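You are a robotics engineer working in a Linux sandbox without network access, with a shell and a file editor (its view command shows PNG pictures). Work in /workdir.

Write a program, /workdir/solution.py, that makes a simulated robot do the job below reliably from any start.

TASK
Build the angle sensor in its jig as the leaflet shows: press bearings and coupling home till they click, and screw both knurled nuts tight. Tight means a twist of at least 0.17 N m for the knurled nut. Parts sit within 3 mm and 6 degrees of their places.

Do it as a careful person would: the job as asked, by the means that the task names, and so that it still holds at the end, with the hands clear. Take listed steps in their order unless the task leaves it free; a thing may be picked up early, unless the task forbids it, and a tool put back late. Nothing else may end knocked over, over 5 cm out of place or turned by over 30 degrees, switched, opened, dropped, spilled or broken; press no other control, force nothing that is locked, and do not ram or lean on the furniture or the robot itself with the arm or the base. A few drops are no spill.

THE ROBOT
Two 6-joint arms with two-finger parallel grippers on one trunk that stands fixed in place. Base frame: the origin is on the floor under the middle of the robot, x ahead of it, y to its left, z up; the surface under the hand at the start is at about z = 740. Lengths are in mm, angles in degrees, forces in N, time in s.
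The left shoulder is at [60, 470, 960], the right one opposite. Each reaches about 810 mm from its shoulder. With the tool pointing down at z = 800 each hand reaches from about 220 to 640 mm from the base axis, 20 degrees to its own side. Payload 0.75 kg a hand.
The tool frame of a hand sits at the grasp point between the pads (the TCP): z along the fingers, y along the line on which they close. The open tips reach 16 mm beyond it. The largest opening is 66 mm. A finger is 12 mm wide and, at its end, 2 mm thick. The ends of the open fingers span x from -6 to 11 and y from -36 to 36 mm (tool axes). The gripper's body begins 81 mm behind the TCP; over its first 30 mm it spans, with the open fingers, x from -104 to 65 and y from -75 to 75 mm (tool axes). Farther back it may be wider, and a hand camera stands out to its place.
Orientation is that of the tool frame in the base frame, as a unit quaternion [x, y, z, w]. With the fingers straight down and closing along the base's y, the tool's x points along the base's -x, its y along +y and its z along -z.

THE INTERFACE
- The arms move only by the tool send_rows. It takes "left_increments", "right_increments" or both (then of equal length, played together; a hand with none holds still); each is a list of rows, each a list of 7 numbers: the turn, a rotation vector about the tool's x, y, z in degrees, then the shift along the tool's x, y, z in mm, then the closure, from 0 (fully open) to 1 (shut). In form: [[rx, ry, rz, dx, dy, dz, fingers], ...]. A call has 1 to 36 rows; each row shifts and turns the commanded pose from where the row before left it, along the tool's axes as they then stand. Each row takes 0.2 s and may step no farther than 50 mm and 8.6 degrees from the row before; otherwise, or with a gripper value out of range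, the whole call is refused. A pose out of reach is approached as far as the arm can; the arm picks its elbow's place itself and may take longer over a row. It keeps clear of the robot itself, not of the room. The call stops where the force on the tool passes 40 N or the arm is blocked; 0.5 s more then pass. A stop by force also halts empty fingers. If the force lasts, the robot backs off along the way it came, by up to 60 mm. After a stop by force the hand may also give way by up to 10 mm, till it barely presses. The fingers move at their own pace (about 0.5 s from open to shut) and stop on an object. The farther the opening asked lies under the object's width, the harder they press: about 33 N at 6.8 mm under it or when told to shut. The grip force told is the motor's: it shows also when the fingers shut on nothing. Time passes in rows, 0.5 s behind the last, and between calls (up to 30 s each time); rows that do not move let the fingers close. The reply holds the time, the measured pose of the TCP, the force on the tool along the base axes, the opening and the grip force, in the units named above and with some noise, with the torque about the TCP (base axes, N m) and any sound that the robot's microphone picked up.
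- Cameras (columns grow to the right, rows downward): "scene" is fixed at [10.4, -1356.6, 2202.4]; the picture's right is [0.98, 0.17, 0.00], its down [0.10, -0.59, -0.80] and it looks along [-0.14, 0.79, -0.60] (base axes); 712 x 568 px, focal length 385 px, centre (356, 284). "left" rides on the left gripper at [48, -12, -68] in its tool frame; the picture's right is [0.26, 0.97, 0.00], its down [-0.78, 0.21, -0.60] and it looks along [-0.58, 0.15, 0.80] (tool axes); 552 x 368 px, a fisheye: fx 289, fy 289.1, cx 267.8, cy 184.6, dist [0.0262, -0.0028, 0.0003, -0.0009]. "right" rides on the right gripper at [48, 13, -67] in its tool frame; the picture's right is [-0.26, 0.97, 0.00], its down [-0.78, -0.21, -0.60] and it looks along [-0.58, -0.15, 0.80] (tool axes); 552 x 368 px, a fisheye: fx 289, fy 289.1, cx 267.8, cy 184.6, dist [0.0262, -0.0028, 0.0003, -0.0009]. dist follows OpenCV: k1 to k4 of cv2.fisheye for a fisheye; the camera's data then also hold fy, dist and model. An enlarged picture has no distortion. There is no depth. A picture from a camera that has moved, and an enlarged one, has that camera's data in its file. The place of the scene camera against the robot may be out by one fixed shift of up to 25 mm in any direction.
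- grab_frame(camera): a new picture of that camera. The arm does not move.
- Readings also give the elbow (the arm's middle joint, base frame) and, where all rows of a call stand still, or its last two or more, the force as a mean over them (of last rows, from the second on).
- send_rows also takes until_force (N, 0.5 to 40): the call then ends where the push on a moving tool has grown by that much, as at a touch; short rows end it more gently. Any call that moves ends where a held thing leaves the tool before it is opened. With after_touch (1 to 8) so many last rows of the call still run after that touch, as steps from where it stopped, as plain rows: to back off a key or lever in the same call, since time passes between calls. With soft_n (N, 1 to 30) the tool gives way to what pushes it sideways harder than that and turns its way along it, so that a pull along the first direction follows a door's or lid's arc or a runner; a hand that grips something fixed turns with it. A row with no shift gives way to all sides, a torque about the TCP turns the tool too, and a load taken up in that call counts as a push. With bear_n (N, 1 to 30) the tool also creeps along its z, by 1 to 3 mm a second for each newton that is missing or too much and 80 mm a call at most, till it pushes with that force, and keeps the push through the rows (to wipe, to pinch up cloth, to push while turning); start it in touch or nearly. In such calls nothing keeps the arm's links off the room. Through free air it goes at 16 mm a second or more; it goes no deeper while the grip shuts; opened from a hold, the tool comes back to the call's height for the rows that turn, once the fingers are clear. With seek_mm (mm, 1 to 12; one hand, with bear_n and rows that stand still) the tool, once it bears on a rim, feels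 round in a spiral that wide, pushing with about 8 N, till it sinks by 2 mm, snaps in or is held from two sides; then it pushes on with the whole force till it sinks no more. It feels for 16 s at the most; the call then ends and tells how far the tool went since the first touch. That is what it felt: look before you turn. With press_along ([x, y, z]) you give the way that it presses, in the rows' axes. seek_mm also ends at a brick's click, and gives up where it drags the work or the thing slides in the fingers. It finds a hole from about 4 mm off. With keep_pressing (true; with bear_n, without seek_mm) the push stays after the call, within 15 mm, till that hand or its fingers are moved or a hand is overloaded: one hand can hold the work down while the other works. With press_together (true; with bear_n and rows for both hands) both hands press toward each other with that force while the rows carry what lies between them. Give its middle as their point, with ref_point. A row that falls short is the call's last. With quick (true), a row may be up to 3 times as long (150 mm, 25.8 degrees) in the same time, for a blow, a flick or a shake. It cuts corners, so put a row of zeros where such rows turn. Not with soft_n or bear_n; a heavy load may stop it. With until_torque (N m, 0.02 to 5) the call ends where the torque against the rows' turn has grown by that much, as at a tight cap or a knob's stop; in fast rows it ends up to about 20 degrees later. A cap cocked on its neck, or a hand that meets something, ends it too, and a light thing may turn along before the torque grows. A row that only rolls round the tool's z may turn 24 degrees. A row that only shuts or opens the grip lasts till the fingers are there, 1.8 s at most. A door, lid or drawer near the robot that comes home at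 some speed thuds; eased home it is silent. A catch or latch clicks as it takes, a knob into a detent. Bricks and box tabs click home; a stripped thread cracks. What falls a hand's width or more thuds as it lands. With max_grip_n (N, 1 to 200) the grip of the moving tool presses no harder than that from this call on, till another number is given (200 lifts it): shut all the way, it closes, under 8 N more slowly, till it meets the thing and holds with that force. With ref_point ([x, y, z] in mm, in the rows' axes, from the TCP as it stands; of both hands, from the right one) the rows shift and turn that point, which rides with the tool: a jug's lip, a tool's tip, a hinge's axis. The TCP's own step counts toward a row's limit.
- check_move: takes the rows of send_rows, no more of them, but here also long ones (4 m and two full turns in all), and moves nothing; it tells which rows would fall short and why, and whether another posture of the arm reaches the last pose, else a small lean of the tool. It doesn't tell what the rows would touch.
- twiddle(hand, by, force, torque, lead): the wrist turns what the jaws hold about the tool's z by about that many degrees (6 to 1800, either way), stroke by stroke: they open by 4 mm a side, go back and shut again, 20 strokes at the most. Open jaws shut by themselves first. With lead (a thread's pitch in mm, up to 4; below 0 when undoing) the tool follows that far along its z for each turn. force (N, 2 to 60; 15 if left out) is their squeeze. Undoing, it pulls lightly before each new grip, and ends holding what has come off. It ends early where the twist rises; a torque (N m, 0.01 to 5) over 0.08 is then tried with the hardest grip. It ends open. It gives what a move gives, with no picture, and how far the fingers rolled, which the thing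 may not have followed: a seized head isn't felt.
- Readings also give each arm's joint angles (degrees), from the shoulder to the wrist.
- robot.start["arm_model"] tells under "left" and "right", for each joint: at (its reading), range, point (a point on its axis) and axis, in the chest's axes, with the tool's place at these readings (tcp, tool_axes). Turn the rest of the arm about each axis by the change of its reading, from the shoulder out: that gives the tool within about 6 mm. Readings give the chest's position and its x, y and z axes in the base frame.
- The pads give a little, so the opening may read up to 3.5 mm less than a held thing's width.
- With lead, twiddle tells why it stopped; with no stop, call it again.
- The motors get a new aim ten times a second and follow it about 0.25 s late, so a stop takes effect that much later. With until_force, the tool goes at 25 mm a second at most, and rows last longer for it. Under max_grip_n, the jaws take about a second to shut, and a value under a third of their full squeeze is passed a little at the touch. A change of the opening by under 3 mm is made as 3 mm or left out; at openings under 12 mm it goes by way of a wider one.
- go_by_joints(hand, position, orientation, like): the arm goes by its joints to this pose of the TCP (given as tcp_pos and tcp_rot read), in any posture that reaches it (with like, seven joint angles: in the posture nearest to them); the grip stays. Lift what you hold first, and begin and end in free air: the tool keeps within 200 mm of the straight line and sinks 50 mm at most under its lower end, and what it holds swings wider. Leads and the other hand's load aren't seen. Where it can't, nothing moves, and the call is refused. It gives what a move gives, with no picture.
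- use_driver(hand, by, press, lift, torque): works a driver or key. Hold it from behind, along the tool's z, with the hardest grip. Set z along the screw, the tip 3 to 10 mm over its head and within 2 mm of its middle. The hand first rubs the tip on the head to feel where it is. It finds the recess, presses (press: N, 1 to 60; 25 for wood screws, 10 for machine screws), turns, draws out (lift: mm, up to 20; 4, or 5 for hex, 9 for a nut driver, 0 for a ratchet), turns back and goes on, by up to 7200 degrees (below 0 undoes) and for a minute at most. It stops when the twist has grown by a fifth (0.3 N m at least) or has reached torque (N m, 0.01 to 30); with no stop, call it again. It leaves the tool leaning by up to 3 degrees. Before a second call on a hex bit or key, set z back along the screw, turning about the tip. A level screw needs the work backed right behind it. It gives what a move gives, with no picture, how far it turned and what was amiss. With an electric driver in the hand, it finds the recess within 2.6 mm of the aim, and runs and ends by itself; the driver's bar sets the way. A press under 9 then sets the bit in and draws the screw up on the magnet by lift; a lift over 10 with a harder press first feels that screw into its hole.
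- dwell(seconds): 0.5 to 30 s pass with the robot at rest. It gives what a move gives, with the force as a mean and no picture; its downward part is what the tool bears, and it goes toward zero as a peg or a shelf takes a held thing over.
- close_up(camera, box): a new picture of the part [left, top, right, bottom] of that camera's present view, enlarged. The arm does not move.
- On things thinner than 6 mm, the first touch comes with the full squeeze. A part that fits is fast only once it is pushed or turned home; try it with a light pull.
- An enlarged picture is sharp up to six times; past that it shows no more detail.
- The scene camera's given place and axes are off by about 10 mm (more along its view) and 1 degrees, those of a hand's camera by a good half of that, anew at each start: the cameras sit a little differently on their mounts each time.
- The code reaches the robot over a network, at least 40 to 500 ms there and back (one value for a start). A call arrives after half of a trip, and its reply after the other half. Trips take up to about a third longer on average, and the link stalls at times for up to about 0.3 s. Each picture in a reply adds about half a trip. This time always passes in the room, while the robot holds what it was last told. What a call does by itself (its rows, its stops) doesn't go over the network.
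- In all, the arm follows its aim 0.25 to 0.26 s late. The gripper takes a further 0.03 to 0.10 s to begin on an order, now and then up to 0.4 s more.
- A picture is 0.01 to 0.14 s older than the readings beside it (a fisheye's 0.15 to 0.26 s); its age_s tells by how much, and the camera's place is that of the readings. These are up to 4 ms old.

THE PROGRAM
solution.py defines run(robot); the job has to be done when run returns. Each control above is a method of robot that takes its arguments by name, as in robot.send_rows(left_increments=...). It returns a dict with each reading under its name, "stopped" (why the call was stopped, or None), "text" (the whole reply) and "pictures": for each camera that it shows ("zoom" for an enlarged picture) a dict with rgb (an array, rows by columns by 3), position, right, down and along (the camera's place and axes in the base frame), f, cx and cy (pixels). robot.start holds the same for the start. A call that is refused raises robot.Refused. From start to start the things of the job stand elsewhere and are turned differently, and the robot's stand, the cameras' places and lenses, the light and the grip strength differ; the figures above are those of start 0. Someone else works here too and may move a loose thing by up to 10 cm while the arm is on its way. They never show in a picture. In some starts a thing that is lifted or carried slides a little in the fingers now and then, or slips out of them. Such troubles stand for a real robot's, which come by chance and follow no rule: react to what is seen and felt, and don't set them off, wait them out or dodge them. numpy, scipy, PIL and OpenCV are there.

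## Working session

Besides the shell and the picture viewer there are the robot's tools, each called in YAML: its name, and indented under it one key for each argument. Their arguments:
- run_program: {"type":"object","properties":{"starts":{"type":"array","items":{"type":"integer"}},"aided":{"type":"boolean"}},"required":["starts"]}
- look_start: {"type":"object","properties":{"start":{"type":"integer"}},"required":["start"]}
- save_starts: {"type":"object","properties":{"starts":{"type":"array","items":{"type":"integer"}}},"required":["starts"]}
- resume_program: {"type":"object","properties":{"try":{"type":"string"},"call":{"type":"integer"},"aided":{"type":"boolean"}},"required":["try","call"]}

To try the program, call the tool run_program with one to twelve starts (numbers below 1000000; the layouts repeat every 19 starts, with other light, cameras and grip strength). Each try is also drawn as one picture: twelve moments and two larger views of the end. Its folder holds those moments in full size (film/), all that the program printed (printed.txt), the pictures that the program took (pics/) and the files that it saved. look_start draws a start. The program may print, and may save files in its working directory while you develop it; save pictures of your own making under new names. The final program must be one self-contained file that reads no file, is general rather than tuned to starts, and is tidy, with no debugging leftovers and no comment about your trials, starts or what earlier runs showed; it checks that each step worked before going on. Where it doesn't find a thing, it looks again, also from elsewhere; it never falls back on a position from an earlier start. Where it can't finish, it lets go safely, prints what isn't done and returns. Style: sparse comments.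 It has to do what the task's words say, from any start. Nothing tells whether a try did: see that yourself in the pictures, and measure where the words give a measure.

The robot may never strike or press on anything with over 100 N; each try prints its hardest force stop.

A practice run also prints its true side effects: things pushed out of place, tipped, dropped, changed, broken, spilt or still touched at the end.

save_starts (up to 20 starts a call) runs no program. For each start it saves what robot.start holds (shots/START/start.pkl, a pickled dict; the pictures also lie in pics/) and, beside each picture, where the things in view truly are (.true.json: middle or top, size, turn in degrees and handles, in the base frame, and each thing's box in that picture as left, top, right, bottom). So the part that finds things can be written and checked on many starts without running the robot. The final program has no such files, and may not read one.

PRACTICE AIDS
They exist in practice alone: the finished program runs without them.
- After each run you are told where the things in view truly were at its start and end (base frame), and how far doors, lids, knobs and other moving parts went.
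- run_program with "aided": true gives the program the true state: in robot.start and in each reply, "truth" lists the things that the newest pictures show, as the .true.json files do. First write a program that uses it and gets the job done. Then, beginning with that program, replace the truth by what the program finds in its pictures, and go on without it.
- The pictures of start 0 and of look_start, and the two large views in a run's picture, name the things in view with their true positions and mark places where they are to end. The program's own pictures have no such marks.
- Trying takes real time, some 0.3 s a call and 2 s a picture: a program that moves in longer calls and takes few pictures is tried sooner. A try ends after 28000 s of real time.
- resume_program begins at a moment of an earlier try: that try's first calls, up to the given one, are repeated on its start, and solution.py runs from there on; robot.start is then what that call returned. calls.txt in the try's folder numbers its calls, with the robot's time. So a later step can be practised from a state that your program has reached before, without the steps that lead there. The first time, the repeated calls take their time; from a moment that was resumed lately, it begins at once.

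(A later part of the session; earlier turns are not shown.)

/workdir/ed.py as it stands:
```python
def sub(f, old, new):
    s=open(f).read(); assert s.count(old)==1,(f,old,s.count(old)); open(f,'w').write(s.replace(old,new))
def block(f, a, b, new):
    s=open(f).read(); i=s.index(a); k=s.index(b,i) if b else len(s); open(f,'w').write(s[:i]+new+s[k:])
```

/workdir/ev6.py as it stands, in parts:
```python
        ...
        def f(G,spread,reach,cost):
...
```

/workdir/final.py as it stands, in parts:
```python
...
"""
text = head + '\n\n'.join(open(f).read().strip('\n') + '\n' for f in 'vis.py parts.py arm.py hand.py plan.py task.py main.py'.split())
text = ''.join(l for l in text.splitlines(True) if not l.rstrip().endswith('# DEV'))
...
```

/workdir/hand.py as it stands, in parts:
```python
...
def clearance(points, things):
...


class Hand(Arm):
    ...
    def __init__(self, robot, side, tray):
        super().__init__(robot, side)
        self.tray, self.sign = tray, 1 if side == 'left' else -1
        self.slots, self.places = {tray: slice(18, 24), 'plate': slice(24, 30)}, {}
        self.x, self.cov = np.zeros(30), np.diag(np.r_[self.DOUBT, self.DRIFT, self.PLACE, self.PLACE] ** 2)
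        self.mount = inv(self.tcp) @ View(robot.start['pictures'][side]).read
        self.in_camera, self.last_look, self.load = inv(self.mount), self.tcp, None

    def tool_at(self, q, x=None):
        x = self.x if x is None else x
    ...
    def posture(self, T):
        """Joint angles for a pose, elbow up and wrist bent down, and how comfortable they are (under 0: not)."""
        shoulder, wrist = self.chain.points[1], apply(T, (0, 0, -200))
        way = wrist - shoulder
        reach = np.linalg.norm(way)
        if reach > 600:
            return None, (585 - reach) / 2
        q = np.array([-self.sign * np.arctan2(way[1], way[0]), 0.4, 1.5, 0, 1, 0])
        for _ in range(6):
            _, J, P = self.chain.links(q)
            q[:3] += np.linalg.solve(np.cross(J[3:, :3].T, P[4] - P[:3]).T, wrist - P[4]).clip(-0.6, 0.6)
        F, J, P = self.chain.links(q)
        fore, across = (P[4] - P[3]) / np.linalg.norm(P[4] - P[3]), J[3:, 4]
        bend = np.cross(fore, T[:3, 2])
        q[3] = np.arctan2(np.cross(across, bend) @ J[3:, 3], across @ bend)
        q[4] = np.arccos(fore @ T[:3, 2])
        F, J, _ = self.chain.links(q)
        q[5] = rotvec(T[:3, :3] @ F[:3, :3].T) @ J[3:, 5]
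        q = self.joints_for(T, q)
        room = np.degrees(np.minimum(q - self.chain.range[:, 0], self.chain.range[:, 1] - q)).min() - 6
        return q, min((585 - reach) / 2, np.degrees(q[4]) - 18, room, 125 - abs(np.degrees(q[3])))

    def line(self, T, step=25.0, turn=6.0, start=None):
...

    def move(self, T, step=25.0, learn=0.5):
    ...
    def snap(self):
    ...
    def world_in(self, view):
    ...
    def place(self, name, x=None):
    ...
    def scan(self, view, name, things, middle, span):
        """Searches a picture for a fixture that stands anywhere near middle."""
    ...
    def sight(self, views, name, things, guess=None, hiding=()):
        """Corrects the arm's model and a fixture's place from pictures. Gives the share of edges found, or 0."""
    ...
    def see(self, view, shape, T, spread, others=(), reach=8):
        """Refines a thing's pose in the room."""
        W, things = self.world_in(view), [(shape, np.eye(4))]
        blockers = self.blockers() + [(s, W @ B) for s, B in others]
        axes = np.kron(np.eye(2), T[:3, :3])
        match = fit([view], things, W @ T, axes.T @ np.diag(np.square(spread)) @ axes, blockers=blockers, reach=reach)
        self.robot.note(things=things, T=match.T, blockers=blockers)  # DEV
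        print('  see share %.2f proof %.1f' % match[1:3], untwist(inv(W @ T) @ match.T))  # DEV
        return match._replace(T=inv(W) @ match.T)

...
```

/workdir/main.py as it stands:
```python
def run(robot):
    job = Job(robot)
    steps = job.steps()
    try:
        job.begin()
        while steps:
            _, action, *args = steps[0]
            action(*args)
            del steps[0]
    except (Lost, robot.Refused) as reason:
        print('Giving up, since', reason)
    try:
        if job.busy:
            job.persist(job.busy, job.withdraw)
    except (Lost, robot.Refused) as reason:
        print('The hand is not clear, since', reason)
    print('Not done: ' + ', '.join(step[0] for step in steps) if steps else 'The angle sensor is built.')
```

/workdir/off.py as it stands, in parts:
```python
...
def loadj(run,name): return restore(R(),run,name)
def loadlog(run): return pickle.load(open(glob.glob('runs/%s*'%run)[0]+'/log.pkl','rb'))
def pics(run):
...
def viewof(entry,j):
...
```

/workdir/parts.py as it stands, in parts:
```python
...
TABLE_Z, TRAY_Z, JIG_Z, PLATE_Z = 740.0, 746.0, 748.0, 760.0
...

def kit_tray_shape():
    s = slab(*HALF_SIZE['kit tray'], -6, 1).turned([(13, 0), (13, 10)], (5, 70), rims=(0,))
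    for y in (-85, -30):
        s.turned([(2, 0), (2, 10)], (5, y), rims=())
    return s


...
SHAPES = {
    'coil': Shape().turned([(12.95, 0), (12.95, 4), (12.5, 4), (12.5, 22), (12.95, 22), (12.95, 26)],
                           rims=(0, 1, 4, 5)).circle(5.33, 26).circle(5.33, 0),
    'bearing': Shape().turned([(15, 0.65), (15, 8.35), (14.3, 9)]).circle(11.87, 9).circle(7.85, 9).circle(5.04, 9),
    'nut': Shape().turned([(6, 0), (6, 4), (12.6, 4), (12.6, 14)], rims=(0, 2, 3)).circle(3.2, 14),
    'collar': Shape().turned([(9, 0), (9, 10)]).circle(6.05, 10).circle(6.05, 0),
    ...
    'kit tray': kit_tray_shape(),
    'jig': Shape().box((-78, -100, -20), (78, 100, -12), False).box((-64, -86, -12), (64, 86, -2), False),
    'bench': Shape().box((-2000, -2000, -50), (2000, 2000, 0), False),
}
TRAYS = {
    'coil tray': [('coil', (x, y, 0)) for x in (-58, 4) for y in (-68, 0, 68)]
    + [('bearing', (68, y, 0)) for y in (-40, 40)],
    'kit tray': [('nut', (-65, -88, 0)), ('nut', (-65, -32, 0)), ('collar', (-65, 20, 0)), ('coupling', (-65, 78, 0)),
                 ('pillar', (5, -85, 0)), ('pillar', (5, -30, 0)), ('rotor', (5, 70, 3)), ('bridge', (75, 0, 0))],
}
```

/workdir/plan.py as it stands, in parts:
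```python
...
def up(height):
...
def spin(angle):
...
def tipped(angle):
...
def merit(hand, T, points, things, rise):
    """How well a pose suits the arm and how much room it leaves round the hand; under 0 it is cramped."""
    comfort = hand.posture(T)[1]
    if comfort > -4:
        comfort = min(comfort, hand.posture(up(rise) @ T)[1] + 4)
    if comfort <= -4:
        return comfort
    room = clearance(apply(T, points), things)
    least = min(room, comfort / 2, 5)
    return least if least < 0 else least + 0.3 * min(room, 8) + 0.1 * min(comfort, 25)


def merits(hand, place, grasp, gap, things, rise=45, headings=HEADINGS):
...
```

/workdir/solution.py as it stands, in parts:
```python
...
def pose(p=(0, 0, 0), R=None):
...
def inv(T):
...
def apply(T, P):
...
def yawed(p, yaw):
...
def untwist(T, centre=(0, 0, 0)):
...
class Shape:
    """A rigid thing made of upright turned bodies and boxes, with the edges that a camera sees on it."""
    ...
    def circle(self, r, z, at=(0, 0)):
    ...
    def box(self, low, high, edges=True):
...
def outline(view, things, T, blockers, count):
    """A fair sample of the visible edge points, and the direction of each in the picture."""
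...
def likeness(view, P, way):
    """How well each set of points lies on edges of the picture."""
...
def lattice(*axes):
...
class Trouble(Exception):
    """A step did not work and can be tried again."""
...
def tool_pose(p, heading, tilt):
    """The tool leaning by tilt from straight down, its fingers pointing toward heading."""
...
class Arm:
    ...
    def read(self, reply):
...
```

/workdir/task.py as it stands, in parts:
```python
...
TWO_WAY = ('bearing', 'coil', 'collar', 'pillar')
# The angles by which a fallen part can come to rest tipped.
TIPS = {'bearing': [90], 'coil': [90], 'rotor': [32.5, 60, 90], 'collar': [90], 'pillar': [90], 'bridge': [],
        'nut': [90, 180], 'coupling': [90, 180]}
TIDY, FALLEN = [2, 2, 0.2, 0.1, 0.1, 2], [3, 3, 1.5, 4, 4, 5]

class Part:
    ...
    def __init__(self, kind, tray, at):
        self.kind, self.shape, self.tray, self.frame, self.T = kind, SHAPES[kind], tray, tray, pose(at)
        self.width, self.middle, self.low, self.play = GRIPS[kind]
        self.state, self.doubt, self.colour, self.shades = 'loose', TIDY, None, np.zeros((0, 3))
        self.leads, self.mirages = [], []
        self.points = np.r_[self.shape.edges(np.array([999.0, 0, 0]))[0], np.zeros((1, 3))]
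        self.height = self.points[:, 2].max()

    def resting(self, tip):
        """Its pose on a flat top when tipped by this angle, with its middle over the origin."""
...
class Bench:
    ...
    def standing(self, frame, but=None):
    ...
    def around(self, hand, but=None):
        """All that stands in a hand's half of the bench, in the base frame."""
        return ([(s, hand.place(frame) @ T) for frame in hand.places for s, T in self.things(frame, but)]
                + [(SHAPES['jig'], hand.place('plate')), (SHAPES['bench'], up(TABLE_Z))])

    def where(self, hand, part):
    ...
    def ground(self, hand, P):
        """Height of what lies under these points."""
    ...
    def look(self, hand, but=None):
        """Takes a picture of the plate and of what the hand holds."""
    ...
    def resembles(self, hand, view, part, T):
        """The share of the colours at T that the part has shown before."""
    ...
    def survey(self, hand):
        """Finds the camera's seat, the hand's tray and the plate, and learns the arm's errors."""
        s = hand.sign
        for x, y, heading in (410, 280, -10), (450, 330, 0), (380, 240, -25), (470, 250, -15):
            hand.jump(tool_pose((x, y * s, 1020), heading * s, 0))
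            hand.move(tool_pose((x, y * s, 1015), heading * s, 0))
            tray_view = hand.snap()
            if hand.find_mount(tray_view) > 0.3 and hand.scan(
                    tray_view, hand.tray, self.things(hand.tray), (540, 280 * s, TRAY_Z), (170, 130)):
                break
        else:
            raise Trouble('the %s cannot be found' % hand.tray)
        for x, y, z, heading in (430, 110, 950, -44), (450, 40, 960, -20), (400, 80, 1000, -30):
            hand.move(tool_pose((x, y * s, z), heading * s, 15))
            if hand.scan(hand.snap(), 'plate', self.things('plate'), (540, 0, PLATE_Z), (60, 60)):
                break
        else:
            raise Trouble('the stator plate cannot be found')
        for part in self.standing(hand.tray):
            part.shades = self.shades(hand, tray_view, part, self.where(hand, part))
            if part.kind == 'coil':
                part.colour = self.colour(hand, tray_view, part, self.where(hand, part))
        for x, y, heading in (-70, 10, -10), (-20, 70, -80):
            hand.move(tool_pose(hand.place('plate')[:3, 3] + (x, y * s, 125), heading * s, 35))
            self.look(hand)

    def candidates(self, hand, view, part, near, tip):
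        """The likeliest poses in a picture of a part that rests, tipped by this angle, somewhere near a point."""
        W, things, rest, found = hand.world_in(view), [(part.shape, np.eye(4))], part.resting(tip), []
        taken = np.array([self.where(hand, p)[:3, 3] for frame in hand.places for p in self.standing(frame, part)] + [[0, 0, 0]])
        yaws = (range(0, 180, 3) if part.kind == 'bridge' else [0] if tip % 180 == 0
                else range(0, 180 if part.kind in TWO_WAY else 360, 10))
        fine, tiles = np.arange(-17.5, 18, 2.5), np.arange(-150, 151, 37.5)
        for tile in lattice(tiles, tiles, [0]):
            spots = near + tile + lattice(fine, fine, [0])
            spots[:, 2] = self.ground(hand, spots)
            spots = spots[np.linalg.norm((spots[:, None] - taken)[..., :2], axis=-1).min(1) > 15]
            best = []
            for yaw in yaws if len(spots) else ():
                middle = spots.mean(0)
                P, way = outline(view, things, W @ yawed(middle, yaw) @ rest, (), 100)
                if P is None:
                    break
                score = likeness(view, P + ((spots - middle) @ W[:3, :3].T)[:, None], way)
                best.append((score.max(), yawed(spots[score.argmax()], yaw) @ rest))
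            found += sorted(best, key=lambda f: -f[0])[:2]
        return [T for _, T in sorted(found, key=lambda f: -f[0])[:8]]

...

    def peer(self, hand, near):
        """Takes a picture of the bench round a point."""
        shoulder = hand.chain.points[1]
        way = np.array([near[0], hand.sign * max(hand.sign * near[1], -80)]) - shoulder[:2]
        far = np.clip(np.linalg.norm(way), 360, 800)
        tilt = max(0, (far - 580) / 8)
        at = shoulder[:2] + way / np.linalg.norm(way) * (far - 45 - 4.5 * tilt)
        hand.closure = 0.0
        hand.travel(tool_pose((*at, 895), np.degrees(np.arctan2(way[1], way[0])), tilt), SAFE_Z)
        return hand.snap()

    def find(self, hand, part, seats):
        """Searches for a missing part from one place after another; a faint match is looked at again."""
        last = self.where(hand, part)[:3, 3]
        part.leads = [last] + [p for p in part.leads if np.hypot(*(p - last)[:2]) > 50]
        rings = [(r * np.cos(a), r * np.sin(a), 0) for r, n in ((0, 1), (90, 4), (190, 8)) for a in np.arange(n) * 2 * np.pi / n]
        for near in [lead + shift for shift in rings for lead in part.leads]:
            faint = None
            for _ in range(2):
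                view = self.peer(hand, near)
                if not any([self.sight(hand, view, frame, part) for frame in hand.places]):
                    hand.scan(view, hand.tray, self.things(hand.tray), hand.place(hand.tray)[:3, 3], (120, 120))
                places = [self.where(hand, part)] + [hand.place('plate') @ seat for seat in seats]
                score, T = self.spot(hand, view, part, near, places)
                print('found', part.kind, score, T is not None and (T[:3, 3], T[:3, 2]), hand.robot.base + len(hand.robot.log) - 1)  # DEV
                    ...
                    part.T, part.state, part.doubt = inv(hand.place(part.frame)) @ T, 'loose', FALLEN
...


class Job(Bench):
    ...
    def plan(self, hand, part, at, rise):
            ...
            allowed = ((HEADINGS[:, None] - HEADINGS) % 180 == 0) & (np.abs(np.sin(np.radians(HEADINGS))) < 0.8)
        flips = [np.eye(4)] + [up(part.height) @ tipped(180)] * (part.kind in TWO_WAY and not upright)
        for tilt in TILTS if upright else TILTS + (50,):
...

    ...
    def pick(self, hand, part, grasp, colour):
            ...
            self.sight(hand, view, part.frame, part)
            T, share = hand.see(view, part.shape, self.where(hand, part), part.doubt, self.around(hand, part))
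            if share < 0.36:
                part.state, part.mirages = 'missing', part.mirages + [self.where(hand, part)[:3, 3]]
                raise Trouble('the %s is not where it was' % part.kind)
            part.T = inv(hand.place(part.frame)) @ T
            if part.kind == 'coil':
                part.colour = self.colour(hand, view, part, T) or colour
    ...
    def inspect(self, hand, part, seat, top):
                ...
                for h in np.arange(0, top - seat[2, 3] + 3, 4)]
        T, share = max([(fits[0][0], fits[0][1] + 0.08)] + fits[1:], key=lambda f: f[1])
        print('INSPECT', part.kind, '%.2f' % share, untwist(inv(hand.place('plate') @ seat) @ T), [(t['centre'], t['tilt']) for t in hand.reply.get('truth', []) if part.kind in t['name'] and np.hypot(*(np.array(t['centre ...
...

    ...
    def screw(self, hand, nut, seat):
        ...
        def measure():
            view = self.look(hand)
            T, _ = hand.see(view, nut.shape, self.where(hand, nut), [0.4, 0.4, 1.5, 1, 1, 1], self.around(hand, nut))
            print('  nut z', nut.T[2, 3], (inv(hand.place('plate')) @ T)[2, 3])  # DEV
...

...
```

View /workdir/pics/a.png

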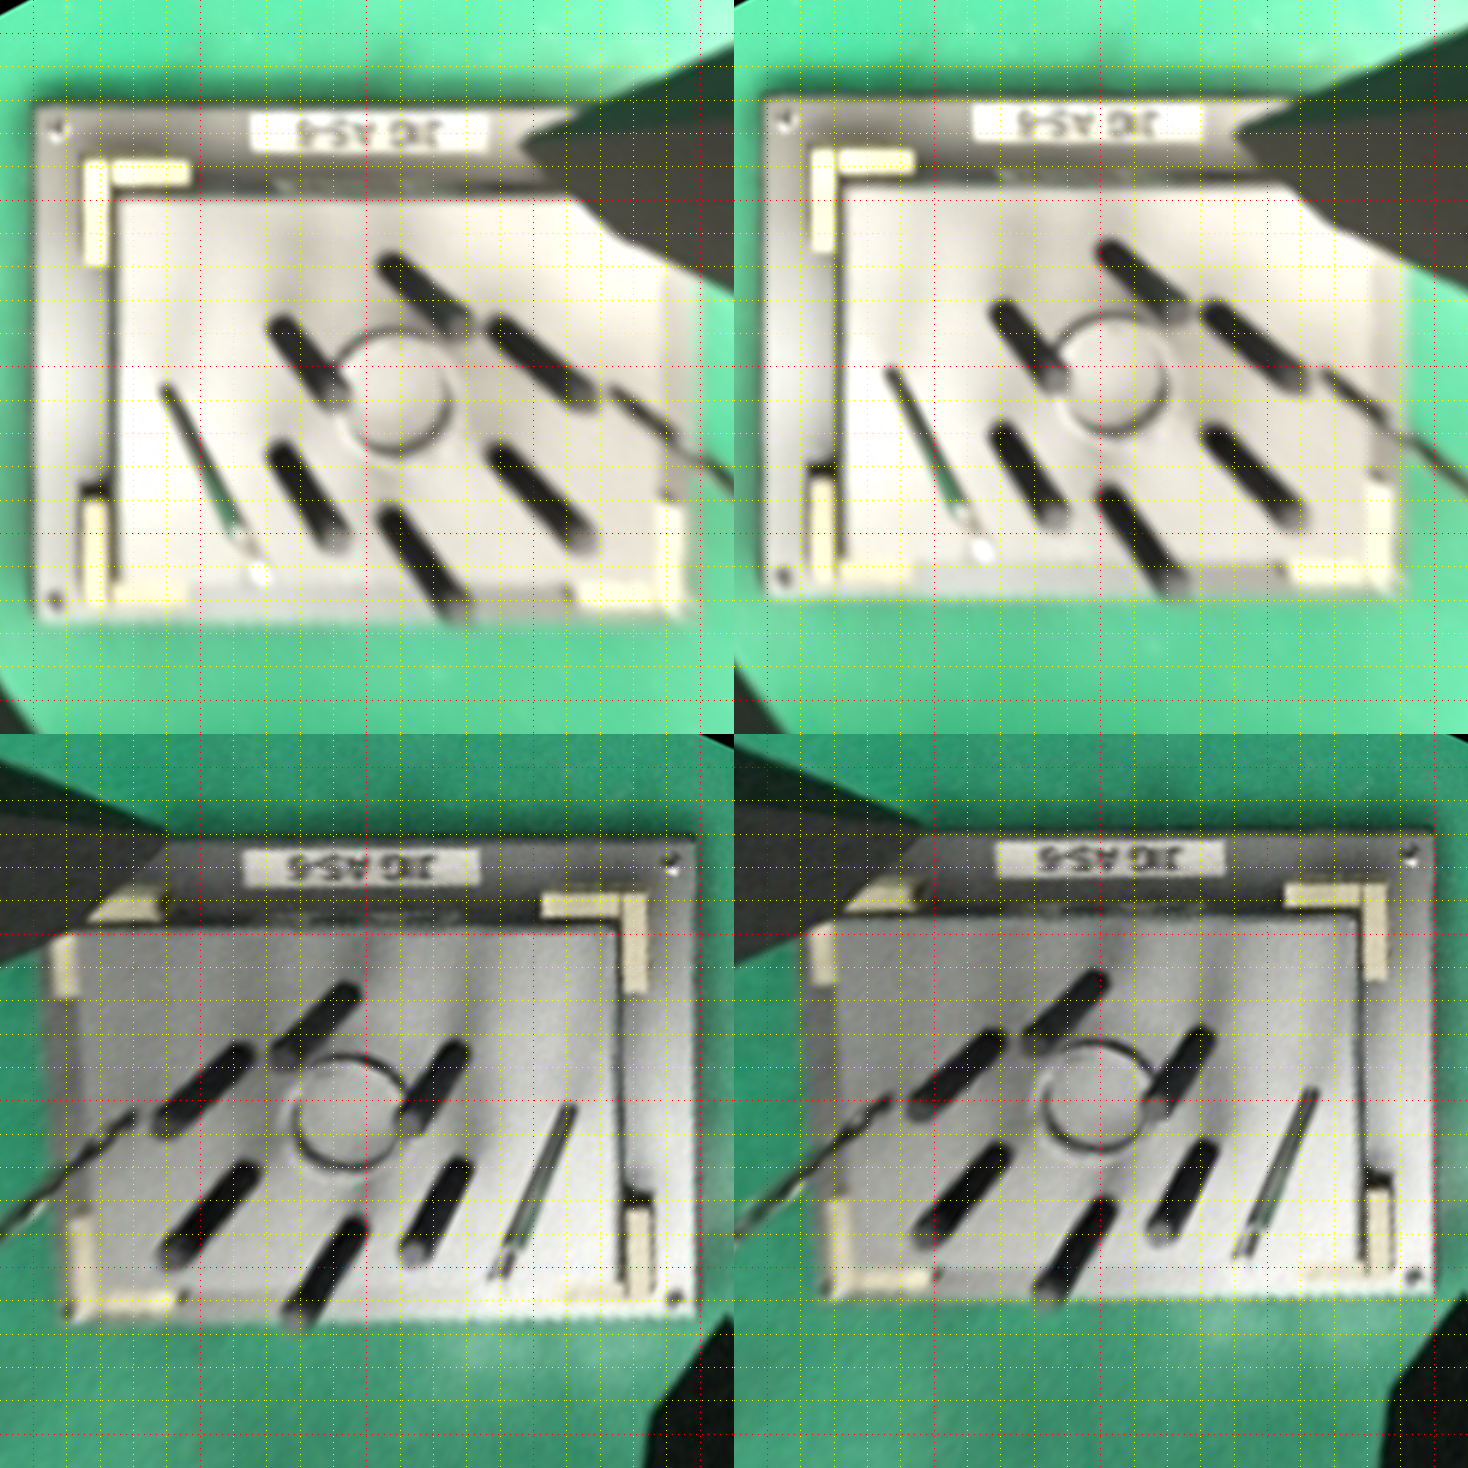

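```bash
cd /workdir && mkdir -p old/v43 && cp runs/043_start18/solution.py old/v43/ && python3 - <<'E'
from ed import *
sub('parts.py', """    'jig': Shape().box((-78, -100, -20), (78, 100, -12), False).box((-64, -86, -12), (64, 86, -2), False),
    'bench': Shape().box((-2000, -2000, -50), (2000, 2000, 0), False),
""", """    'jig': jig_shape(),
    'bench': Shape().box((-2000, -2000, -50), (2000, 2000, 0), False).box((-300, -600, 0), (170, 600, 200), False),
""")
sub('parts.py', """def kit_tray_shape():""", """def jig_shape():
    s = Shape().box((-78, -100, -20), (78, 100, -12), False)
    for x, y in lattice((-49, 49), (-71, 71)):
        s.box((x - 16, y - 16, -12), (x + 16, y + 16, -3), False)
    return s


def kit_tray_shape():""")
sub('parts.py', "rims=(0, 2, 3)).circle(3.2, 14),", "rims=(0, 1, 2, 3)).circle(3.2, 14).circle(3.2, 0),")
sub('parts.py', "'bench': Shape()", "'bench and trunk': Shape()")
sub('task.py', "(SHAPES['bench'], up(TABLE_Z))", "(SHAPES['bench and trunk'], up(TABLE_Z))")
sub('hand.py', "return q, min((585 - reach) / 2, np.degrees(q[4]) - 18, room, 125 - abs(np.degrees(q[3])))", "return q, min((585 - reach) / 2, np.degrees(q[4]) - 18, room, 125 - abs(np.degrees(q[3])), wrist[0] - 190)")
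sub('hand.py', "        self.in_camera, self.last_look, self.load = inv(self.mount), self.tcp, None\n", "        self.in_camera, self.last_look, self.load = inv(self.mount), self.tcp, None\n        self.first_views, self.shunned = [], []\n")
sub('plan.py', """    least = min(room, comfort / 2, 5)
""", """    least = min(room, comfort / 2, 5)
    if any(np.linalg.norm(untwist(inv(U) @ T) / [3, 3, 3, 1, 1, 1]) < 30 for U in hand.shunned):
        return min(least, 0)
""")
sub('task.py', "'rotor': [32.5, 60, 90]", "'rotor': [32.5, 60, 90, 111]")
sub('task.py', "TIDY, FALLEN = [2, 2, 0.2, 0.1, 0.1, 2], [3, 3, 1.5, 4, 4, 5]", "TIDY, FALLEN = [2, 2, 0.2, 0.1, 0.1, 2], [3, 3, 2.5, 6, 6, 5]\nPATCHES = lattice(np.arange(255, 760, 37.5), np.arange(-525, 526, 37.5), [0])")
sub('task.py', """        self.height = self.points[:, 2].max()
""", """        self.height = self.points[:, 2].max()
        self.reversed = up(self.height) @ tipped(180)
""")
sub('task.py', "[up(part.height) @ tipped(180)] * (part.kind in TWO_WAY and not upright)", "[part.reversed] * (part.kind in TWO_WAY and not upright)")
sub('task.py', """            if hand.scan(hand.snap(), 'plate', self.things('plate'), (540, 0, PLATE_Z), (60, 60)):
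""", """            plate_view = hand.snap()
            if hand.scan(plate_view, 'plate', self.things('plate'), (540, 0, PLATE_Z), (60, 60)):
""")
sub('task.py', """        for x, y, heading in (-70, 10, -10), (-20, 70, -80):
            hand.move(tool_pose(hand.place('plate')[:3, 3] + (x, y * s, 125), heading * s, 35))
            self.look(hand)
""", """        hand.first_views = [tray_view, plate_view]
        for x, y, heading in (-70, 10, -10), (-20, 70, -80):
            hand.move(tool_pose(hand.place('plate')[:3, 3] + (x, y * s, 125), heading * s, 35))
            hand.first_views.append(self.look(hand))
""")
block('task.py', "    def candidates(self", "    def peer(self", '''    def candidates(self, hand, view, part, tip):
        """The likeliest poses in a picture of a part that rests on the bench, tipped by this angle."""
        W, things, rest, found = hand.world_in(view), [(part.shape, np.eye(4))], part.resting(tip), []
        eye, way = inv(W)[:3, 3], W[2, :3]
        focus = eye + way * (TABLE_Z - eye[2]) / way[2]
        yaws = (range(0, 180, 3) if part.kind == 'bridge' else [0] if tip % 180 == 0
                else range(0, 180 if part.kind in TWO_WAY else 360, 10))
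        fine = np.arange(-17.5, 18, 2.5)
        taken = [self.where(hand, p)[:2, 3] for frame in hand.places for p in self.standing(frame, part)]
        for patch in PATCHES[np.hypot(*(PATCHES - focus)[:, :2].T) < 220]:
            spots, best = patch + lattice(fine, fine, [0]), []
            for at in taken:
                spots = spots[np.hypot(*(spots[:, :2] - at).T) > 12]
            for yaw in yaws if len(spots) else ():
                ends = apply(spin(yaw), [(0, y, 0) for y in ((-70, 0, 70) if part.kind == 'bridge' else (0,))])
                spots[:, 2] = np.max([self.ground(hand, spots + end) for end in ends], 0)
                middle = spots.mean(0)
                P, across = outline(view, things, W @ yawed(middle, yaw) @ rest, (), 100)
                if P is None:
                    break
                score = likeness(view, P + ((spots - middle) @ W[:3, :3].T)[:, None], across)
                best.append((score.max(), yawed(spots[score.argmax()], yaw) @ rest))
            found += sorted(best, key=lambda f: -f[0])[:2]
        return [T for _, T in sorted(found, key=lambda f: -f[0])[:12]]

    def was_there(self, hand, part, T):
        """How well the first pictures match a part at T, where none of them stood."""
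        stood = [(SHAPES[kind], hand.place(hand.tray) @ pose(at)) for kind, at in TRAYS[hand.tray]]
        return max(hand.see(view, part.shape, T, [1] * 6, stood, 3).share for view in hand.first_views)

    def spot(self, hand, view, part, places):
        """The best match for a missing part in one picture: at one of its own places, or anywhere that is free."""
        others, matches, options, seen = self.around(hand, part), [], [(0, None)], []
        strays = [T for tip in [0] + TIPS[part.kind] for T in self.candidates(hand, view, part, tip)]
        for k, guess in enumerate(places + strays):
            match = hand.see(view, part.shape, guess, FALLEN, others, 5)
            if match.share > 0.25:
                match = hand.see(view, part.shape, match.T, FALLEN, others, 4)
            nested = k < len(places) and np.hypot(*(match.T - guess)[:2, 3]) < 3.5
            if match.share > 0.3 and (nested or clearance(apply(up(4) @ match.T, part.points), others) > -2):
                matches.append((match, nested))
        for (T, share, proof, _), nested in sorted(matches, key=lambda m: -m[0].proof):
            middle = apply(T, (0, 0, part.height / 2))
            if all(np.linalg.norm(middle - p) > 15 for p in seen):
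                seen.append(middle)
                like, old = self.resembles(hand, view, part, T), self.was_there(hand, part, T)
                print('  option share %.2f proof %.1f like %.2f old %.2f' % (share, proof, like, old), nested, middle, T[:3, 2])  # DEV
                if like > 0.3 and sum(np.linalg.norm(T[:3, 3] - p) < 8 for p in part.mirages) < 2:
                    options.append((share + 0.05 * nested + 0.1 * (like - 1) - max(0, old - 0.2), T))
        return max(options, key=lambda o: o[0])

    def examine(self, hand, view, part):
        """Refines a part's pose. One that has fallen may lie well off it, or the other way round."""
        guesses, others = [self.where(hand, part)], self.around(hand, part)
        if part.doubt == FALLEN:
            guesses += [guesses[0] @ part.reversed] * (part.kind not in TWO_WAY)
            guesses = [pose(shift) @ T for T in guesses for shift in lattice((-4, 0, 4), (-4, 0, 4), (-3, 0, 3))]
        return max((hand.see(view, part.shape, T, part.doubt, others) for T in guesses), key=lambda m: m.proof)

''')
sub('task.py', "score, T = self.spot(hand, view, part, near, places)", "score, T = self.spot(hand, view, part, places)")
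sub('task.py', """            T, share = hand.see(view, part.shape, self.where(hand, part), part.doubt, self.around(hand, part))
            if share < 0.36:
                part.state, part.mirages = 'missing', part.mirages + [self.where(hand, part)[:3, 3]]
                raise Trouble('the %s is not where it was' % part.kind)
            part.T = inv(hand.place(part.frame)) @ T
""", """            planned, (T, share, _, _) = self.where(hand, part), self.examine(hand, view, part)
            print('  examine %.2f' % share, untwist(inv(planned) @ T))  # DEV
            if share < 0.34:
                part.state, part.mirages = 'missing', part.mirages + [planned[:3, 3]]
                raise Trouble('the %s is not where it was' % part.kind)
            part.T = inv(hand.place(part.frame)) @ T
            if np.linalg.norm(untwist(inv(planned) @ T)[3:]) > 12:
                raise Trouble('the %s lies otherwise than it seemed' % part.kind)
""")
sub('task.py', """        T, share = max([(fits[0][0], fits[0][1] + 0.08)] + fits[1:], key=lambda f: f[1])""", """        T, share, _, _ = max([fits[0]._replace(share=fits[0].share + 0.08)] + fits[1:], key=lambda f: f.share)""")
sub('task.py', """            T, _ = hand.see(view, nut.shape, self.where(hand, nut), [0.4, 0.4, 1.5, 1, 1, 1], self.around(hand, nut))""", """            T = hand.see(view, nut.shape, self.where(hand, nut), [0.4, 0.4, 1.5, 1, 1, 1], self.around(hand, nut)).T""")
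sub('hand.py', """        print('  see share %.2f proof %.1f' % match[1:3], untwist(inv(W @ T) @ match.T))  # DEV
""", "")
E
cat > ev7.py <<'E'
exec(open('ev3.py').read().split("if __name__")[0])
import io,contextlib,re
SHAPES['bench']=SHAPES['bench and trunk']
def upgrade(j,run):
    P=pics(run)
    for h in j.left,j.right:
        if not hasattr(h,'first_views'):
            h.shunned=[]; h.first_views=[viewof(e,j)[1] for e in [e for e in P.values() if e[1]==h.side][:4]]
    for p in j.parts:
        p.reversed=up(p.height)@tipped(180)
        if p.doubt!=TIDY: p.doubt=FALLEN
    return P
def episodes(run):
    txt=open('runs/%s/out.txt'%run).read()
    for m in re.finditer(r"CHECKPOINT (t\d+) call \d+\n((?:(?!plan |CHECKPOINT|== ).*\n)*)",txt):
        calls=[int(l.split()[-1]) for l in m.group(2).split('\n') if l.startswith('found')]
        if calls: yield m.group(1),calls
if __name__=='__main__':
  for run in sys.argv[1:]:
    for ck,calls in episodes(run):
        j=loadj(run,ck); P=upgrade(j,run); part=[p for p in j.parts if p.state=='missing'][0]; L=loadlog(run); line=[]
        for c in calls[:5]:
            h,v=viewof(P[c],j); out=io.StringIO(); t0=time.time()
            with contextlib.redirect_stdout(out):
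                for fr in h.places: j.sight(h,v,fr,part)
                s,T=j.spot(h,v,part,[j.where(h,part)])
            tr=[t for t in P[c][3].get('truth',[]) if part.kind in t['name'].split()[-1]]
            known=[apply(j.where(h,p),(0,0,p.height/2)) for p in j.parts if p is not part and p.kind==part.kind and p.frame in h.places]
            tr=[t for t in tr if all(np.linalg.norm(k-t['centre'])>20 for k in known)]
            res='-'
            if T is not None:
                m=apply(T,(0,0,part.height/2)); tilt=np.degrees(np.arccos(T[2,2])); hit=[t for t in tr if np.linalg.norm(m-t['centre'])<24]
                dt=hit and min(abs(tilt-hit[0]['tilt']),abs(180-tilt-hit[0]['tilt']) if part.kind in TWO_WAY else 999)
                res=('ok' if dt<10 else 'TILT%d/%d'%(tilt,hit[0]['tilt'])) if hit else 'FALSE%s'%m.round().astype(int)
            line.append('%d:%.2f %s%s'%(c,s,res,'' if tr else '(unseen)'))
            open('/tmp/ev7_%s.txt'%run,'a').write('%s %d %s\n%s'%(ck,c,[(t['centre'],t['tilt']) for t in tr],out.getvalue()))
            if s>0.56 and res=='ok': break
        print(run[-2:],ck,part.kind,' | '.join(line),'t%.0f'%(time.time()-t0),flush=True)
E
rm -f /tmp/ev7_*; (python3 ev7.py 043_start{18,19,20,21,22,23} > /tmp/a1 2>&1 &); timeout 570 python3 ev7.py 043_start{24,25,26,27,28,29} > /tmp/a2 2>&1; cat /tmp/a1 /tmp/a2
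```

```text
18 t242 rotor 245:0.23 FALSE[ 391 -288  765] | 248:0.55 ok | 251:0.52 ok | 254:0.56 ok t64
19 t272 rotor 275:0.36 FALSE[478 -92 777] | 278:0.58 ok t84
19 t325 collar 328:0.00 -(unseen) | 331:0.65 FALSE[ 539 -154  744](unseen) t5
19 t369 pillar 372:0.59 ok t5
19 t397 pillar 400:0.64 ok t6
19 t414 pillar 417:0.60 ok t4
19 t533 nut 536:0.00 - | 539:0.59 ok t8
19 t670 nut 673:0.66 ok t9
19 t803 coupling 806:0.33 FALSE[ 535 -232  762] | 809:0.23 FALSE[760  11 752] | 812:0.00 - | 815:0.20 FALSE[757  13 752] | 818:0.00 - t2
24 t43 bearing 46:0.66 ok t5
24 t64 bearing 67:0.00 - | 70:0.44 FALSE[576  -7 775] | 73:0.34 FALSE[560  25 775] | 76:0.33 FALSE[667 405 761] | 79:0.37 ok t4
24 t89 bearing 92:0.00 - | 95:0.00 - | 98:0.39 FALSE[577  -7 775] | 101:0.35 FALSE[560  25 775] | 104:0.00 - t1
24 t108 bearing 111:0.00 - t1
24 t115 bearing 118:0.00 - t1
25 t164 coil 167:0.00 - | 170:0.00 - | 173:0.00 - | 176:0.00 - | 179:0.00 - t7
26 t105 coil 108:0.62 ok t6
26 t149 coil 152:0.00 - | 155:0.49 ok | 158:0.59 ok t9
26 t337 collar 340:0.53 ok | 343:0.60 ok t5
26 t385 pillar 388:0.48 ok | 391:0.54 ok t7
26 t633 pillar 636:0.60 ok t7
26 t684 bridge 687:0.66 ok t67
26 t776 nut 779:0.00 - | 782:0.62 ok t11
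26 t918 nut 921:0.46 TILT2/180 | 924:0.55 TILT4/180 t11
27 t72 coil 75:0.59 ok t9
27 t273 rotor 276:0.58 ok t60
27 t319 collar 322:0.46 ok t4
27 t363 pillar 366:0.57 ok t4
27 t415 pillar 418:0.47 ok | 421:0.44 ok t6
27 t448 pillar 451:0.42 ok | 454:0.22 FALSE[ 497 -216  752] t7
28 t33 bearing 36:0.59 ok t7
28 t86 coil 89:0.44 ok t9
28 t264 rotor 267:0.66 ok t57
29 t207 coil 210:0.68 ok t9
29 t224 coil 227:0.52 ok | 230:0.70 ok t9
29 t296 collar 299:0.00 - | 302:0.35 ok | 305:0.36 ok | 308:0.30 ok | 311:0.00 - t3
29 t414 pillar 417:0.55 ok | 420:0.46 ok t6
29 t466 pillar 469:0.54 ok | 472:0.48 ok t6
29 t589 nut 592:0.66 ok t10
29 t723 nut 726:0.30 ok | 729:0.51 ok t13
```

```bash
cd /workdir && ls -la && wc -l vis.py parts.py arm.py hand.py plan.py task.py main.py && cat mk.sh && cat final.py
```

```text
total 680
drwxr-xr-x  7 agent agent   4096 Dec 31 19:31 .
drwxr-xr-x 22 root  root    4096 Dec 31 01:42 ..
-rw-r--r--  1 agent agent    603 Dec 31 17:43 aimchk.py
-rw-r--r--  1 agent agent   6894 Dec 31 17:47 arm.py
-rw-r--r--  1 agent agent   1953 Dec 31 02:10 c3.py
-rw-r--r--  1 agent agent 133955 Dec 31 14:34 ck_t56.pkl
-rw-r--r--  1 agent agent   1030 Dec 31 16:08 cp.py
-rw-r--r--  1 agent agent    399 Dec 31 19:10 cr2.py
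-rw-r--r--  1 agent agent    865 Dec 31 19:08 crop.py
-rw-r--r--  1 agent agent   3144 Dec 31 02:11 dbg.py
-rw-r--r--  1 agent agent   2340 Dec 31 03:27 dev.py
-rw-r--r--  1 agent agent    135 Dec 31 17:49 e.py
-rw-r--r--  1 agent agent    685 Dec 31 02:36 e1.py
-rw-r--r--  1 agent agent    541 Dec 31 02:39 e2.py
-rw-r--r--  1 agent agent    524 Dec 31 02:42 e3.py
-rw-r--r--  1 agent agent   1033 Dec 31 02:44 e4.py
-rw-r--r--  1 agent agent    499 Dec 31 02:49 e5.py
-rw-r--r--  1 agent agent    777 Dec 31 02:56 e6.py
-rw-r--r--  1 agent agent    844 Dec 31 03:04 e7.py
-rw-r--r--  1 agent agent   1228 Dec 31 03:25 e8.py
-rw-r--r--  1 agent agent   1127 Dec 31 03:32 e9.py
-rw-r--r--  1 agent agent    474 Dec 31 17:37 ec.py
-rw-r--r--  1 agent agent    256 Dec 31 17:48 ed.py
-rw-r--r--  1 agent agent   1073 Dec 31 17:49 es.py
-rw-r--r--  1 agent agent   1242 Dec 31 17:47 ev1.py
-rw-r--r--  1 agent agent   1321 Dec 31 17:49 ev2.py
-rw-r--r--  1 agent agent   1399 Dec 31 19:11 ev3.py
-rw-r--r--  1 agent agent    960 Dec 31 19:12 ev4.py
-rw-r--r--  1 agent agent   1807 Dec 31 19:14 ev5.py
-rw-r--r--  1 agent agent   1544 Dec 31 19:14 ev6.py
-rw-r--r--  1 agent agent   2285 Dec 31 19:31 ev7.py
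-rw-r--r--  1 agent agent   2294 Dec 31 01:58 exlib.py
-rw-r--r--  1 agent agent    511 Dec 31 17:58 final.py
-rw-r--r--  1 agent agent  11970 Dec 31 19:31 hand.py
-rw-r--r--  1 agent agent   1151 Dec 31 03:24 k1.py
-rw-r--r--  1 agent agent    466 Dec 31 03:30 k2.py
-rw-r--r--  1 agent agent    791 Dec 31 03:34 k3.py
-rw-r--r--  1 agent agent    551 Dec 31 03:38 k4.py
-rw-r--r--  1 agent agent   1708 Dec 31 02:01 kin.py
-rw-r--r--  1 agent agent   1048 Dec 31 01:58 lay.py
-rw-r--r--  1 agent agent   2671 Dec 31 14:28 lib.py
-rw-r--r--  1 agent agent    570 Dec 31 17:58 main.py
-rw-r--r--  1 agent agent     80 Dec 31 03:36 mk.sh
-rw-r--r--  1 agent agent   1644 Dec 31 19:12 mkset.py
-rw-r--r--  1 agent agent    881 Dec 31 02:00 mont.py
-rw-r--r--  1 agent agent    360 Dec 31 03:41 mv.py
-rw-r--r--  1 agent agent    166 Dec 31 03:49 o.sh
-rw-r--r--  1 agent agent    192 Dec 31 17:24 oc.sh
-rw-r--r--  1 agent agent    953 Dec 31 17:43 off.py
drwxr-xr-x  4 agent agent   4096 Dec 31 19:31 old
-rw-r--r--  1 agent agent    718 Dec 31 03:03 p1.py
-rw-r--r--  1 agent agent   1086 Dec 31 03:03 p2.py
-rw-r--r--  1 agent agent   4245 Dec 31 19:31 parts.py
drwxr-xr-x  2 agent agent   4096 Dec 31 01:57 pics
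-rw-r--r--  1 agent agent   1683 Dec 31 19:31 plan.py
-rw-r--r--  1 agent agent    372 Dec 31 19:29 pv.py
-rw-r--r--  1 agent agent    345 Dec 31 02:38 q1.py
-rw-r--r--  1 agent agent   1636 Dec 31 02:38 q2.py
-rw-r--r--  1 agent agent    427 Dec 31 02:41 q3.py
-rw-r--r--  1 agent agent   1121 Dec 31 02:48 q4.py
-rw-r--r--  1 agent agent    481 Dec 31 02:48 q5.py
-rw-r--r--  1 agent agent   1334 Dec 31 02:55 q6.py
-rw-r--r--  1 agent agent   1369 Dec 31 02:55 q7.py
-rw-r--r--  1 agent agent    863 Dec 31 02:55 q8.py
drwxr-xr-x 90 agent agent   4096 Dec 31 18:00 runs
-rw-r--r--  1 agent agent    265 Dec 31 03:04 sh.py
drwxr-xr-x 21 agent agent   4096 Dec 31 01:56 shots
-rw-r--r--  1 agent agent   1116 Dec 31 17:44 slips.py
-rw-r--r--  1 agent agent  77732 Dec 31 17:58 solution.py
-rw-r--r--  1 agent agent   1195 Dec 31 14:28 st.py
drwxr-xr-x  3 agent agent   4096 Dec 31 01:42 start0
-rw-r--r--  1 agent agent  37305 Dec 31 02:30 t1.pkl
-rw-r--r--  1 agent agent   2217 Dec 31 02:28 t1.py
-rw-r--r--  1 agent agent  67358 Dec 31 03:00 t2.pkl
-rw-r--r--  1 agent agent   1151 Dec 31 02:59 t2.py
-rw-r--r--  1 agent agent   1299 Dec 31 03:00 t3.py
-rw-r--r--  1 agent agent    975 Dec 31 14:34 t9.py
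-rw-r--r--  1 agent agent  36194 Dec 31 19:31 task.py
-rw-r--r--  1 agent agent  15237 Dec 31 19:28 vis.py
-rw-r--r--  1 agent agent   1149 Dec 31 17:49 x.py
  353 vis.py
   90 parts.py
  139 arm.py
  232 hand.py
   49 plan.py
  668 task.py
   17 main.py
 1548 total
cat vis.py parts.py arm.py hand.py plan.py dev.py x.py task.py $1 > solution.py
import re
head = """\"\"\"Builds the angle sensor: bearing, six coils, rotor, collar, pillars, bridge, bearing, nuts, coupling.

Models of the fixtures and parts are fitted to the hand cameras' pictures, which also corrects the arms' readings.\"\"\"
"""
text = head + '\n\n'.join(open(f).read().strip('\n') + '\n' for f in 'vis.py parts.py arm.py hand.py plan.py task.py main.py'.split())
text = ''.join(l for l in text.splitlines(True) if not l.rstrip().endswith('# DEV'))
open('solution.py', 'w').write(text)
```

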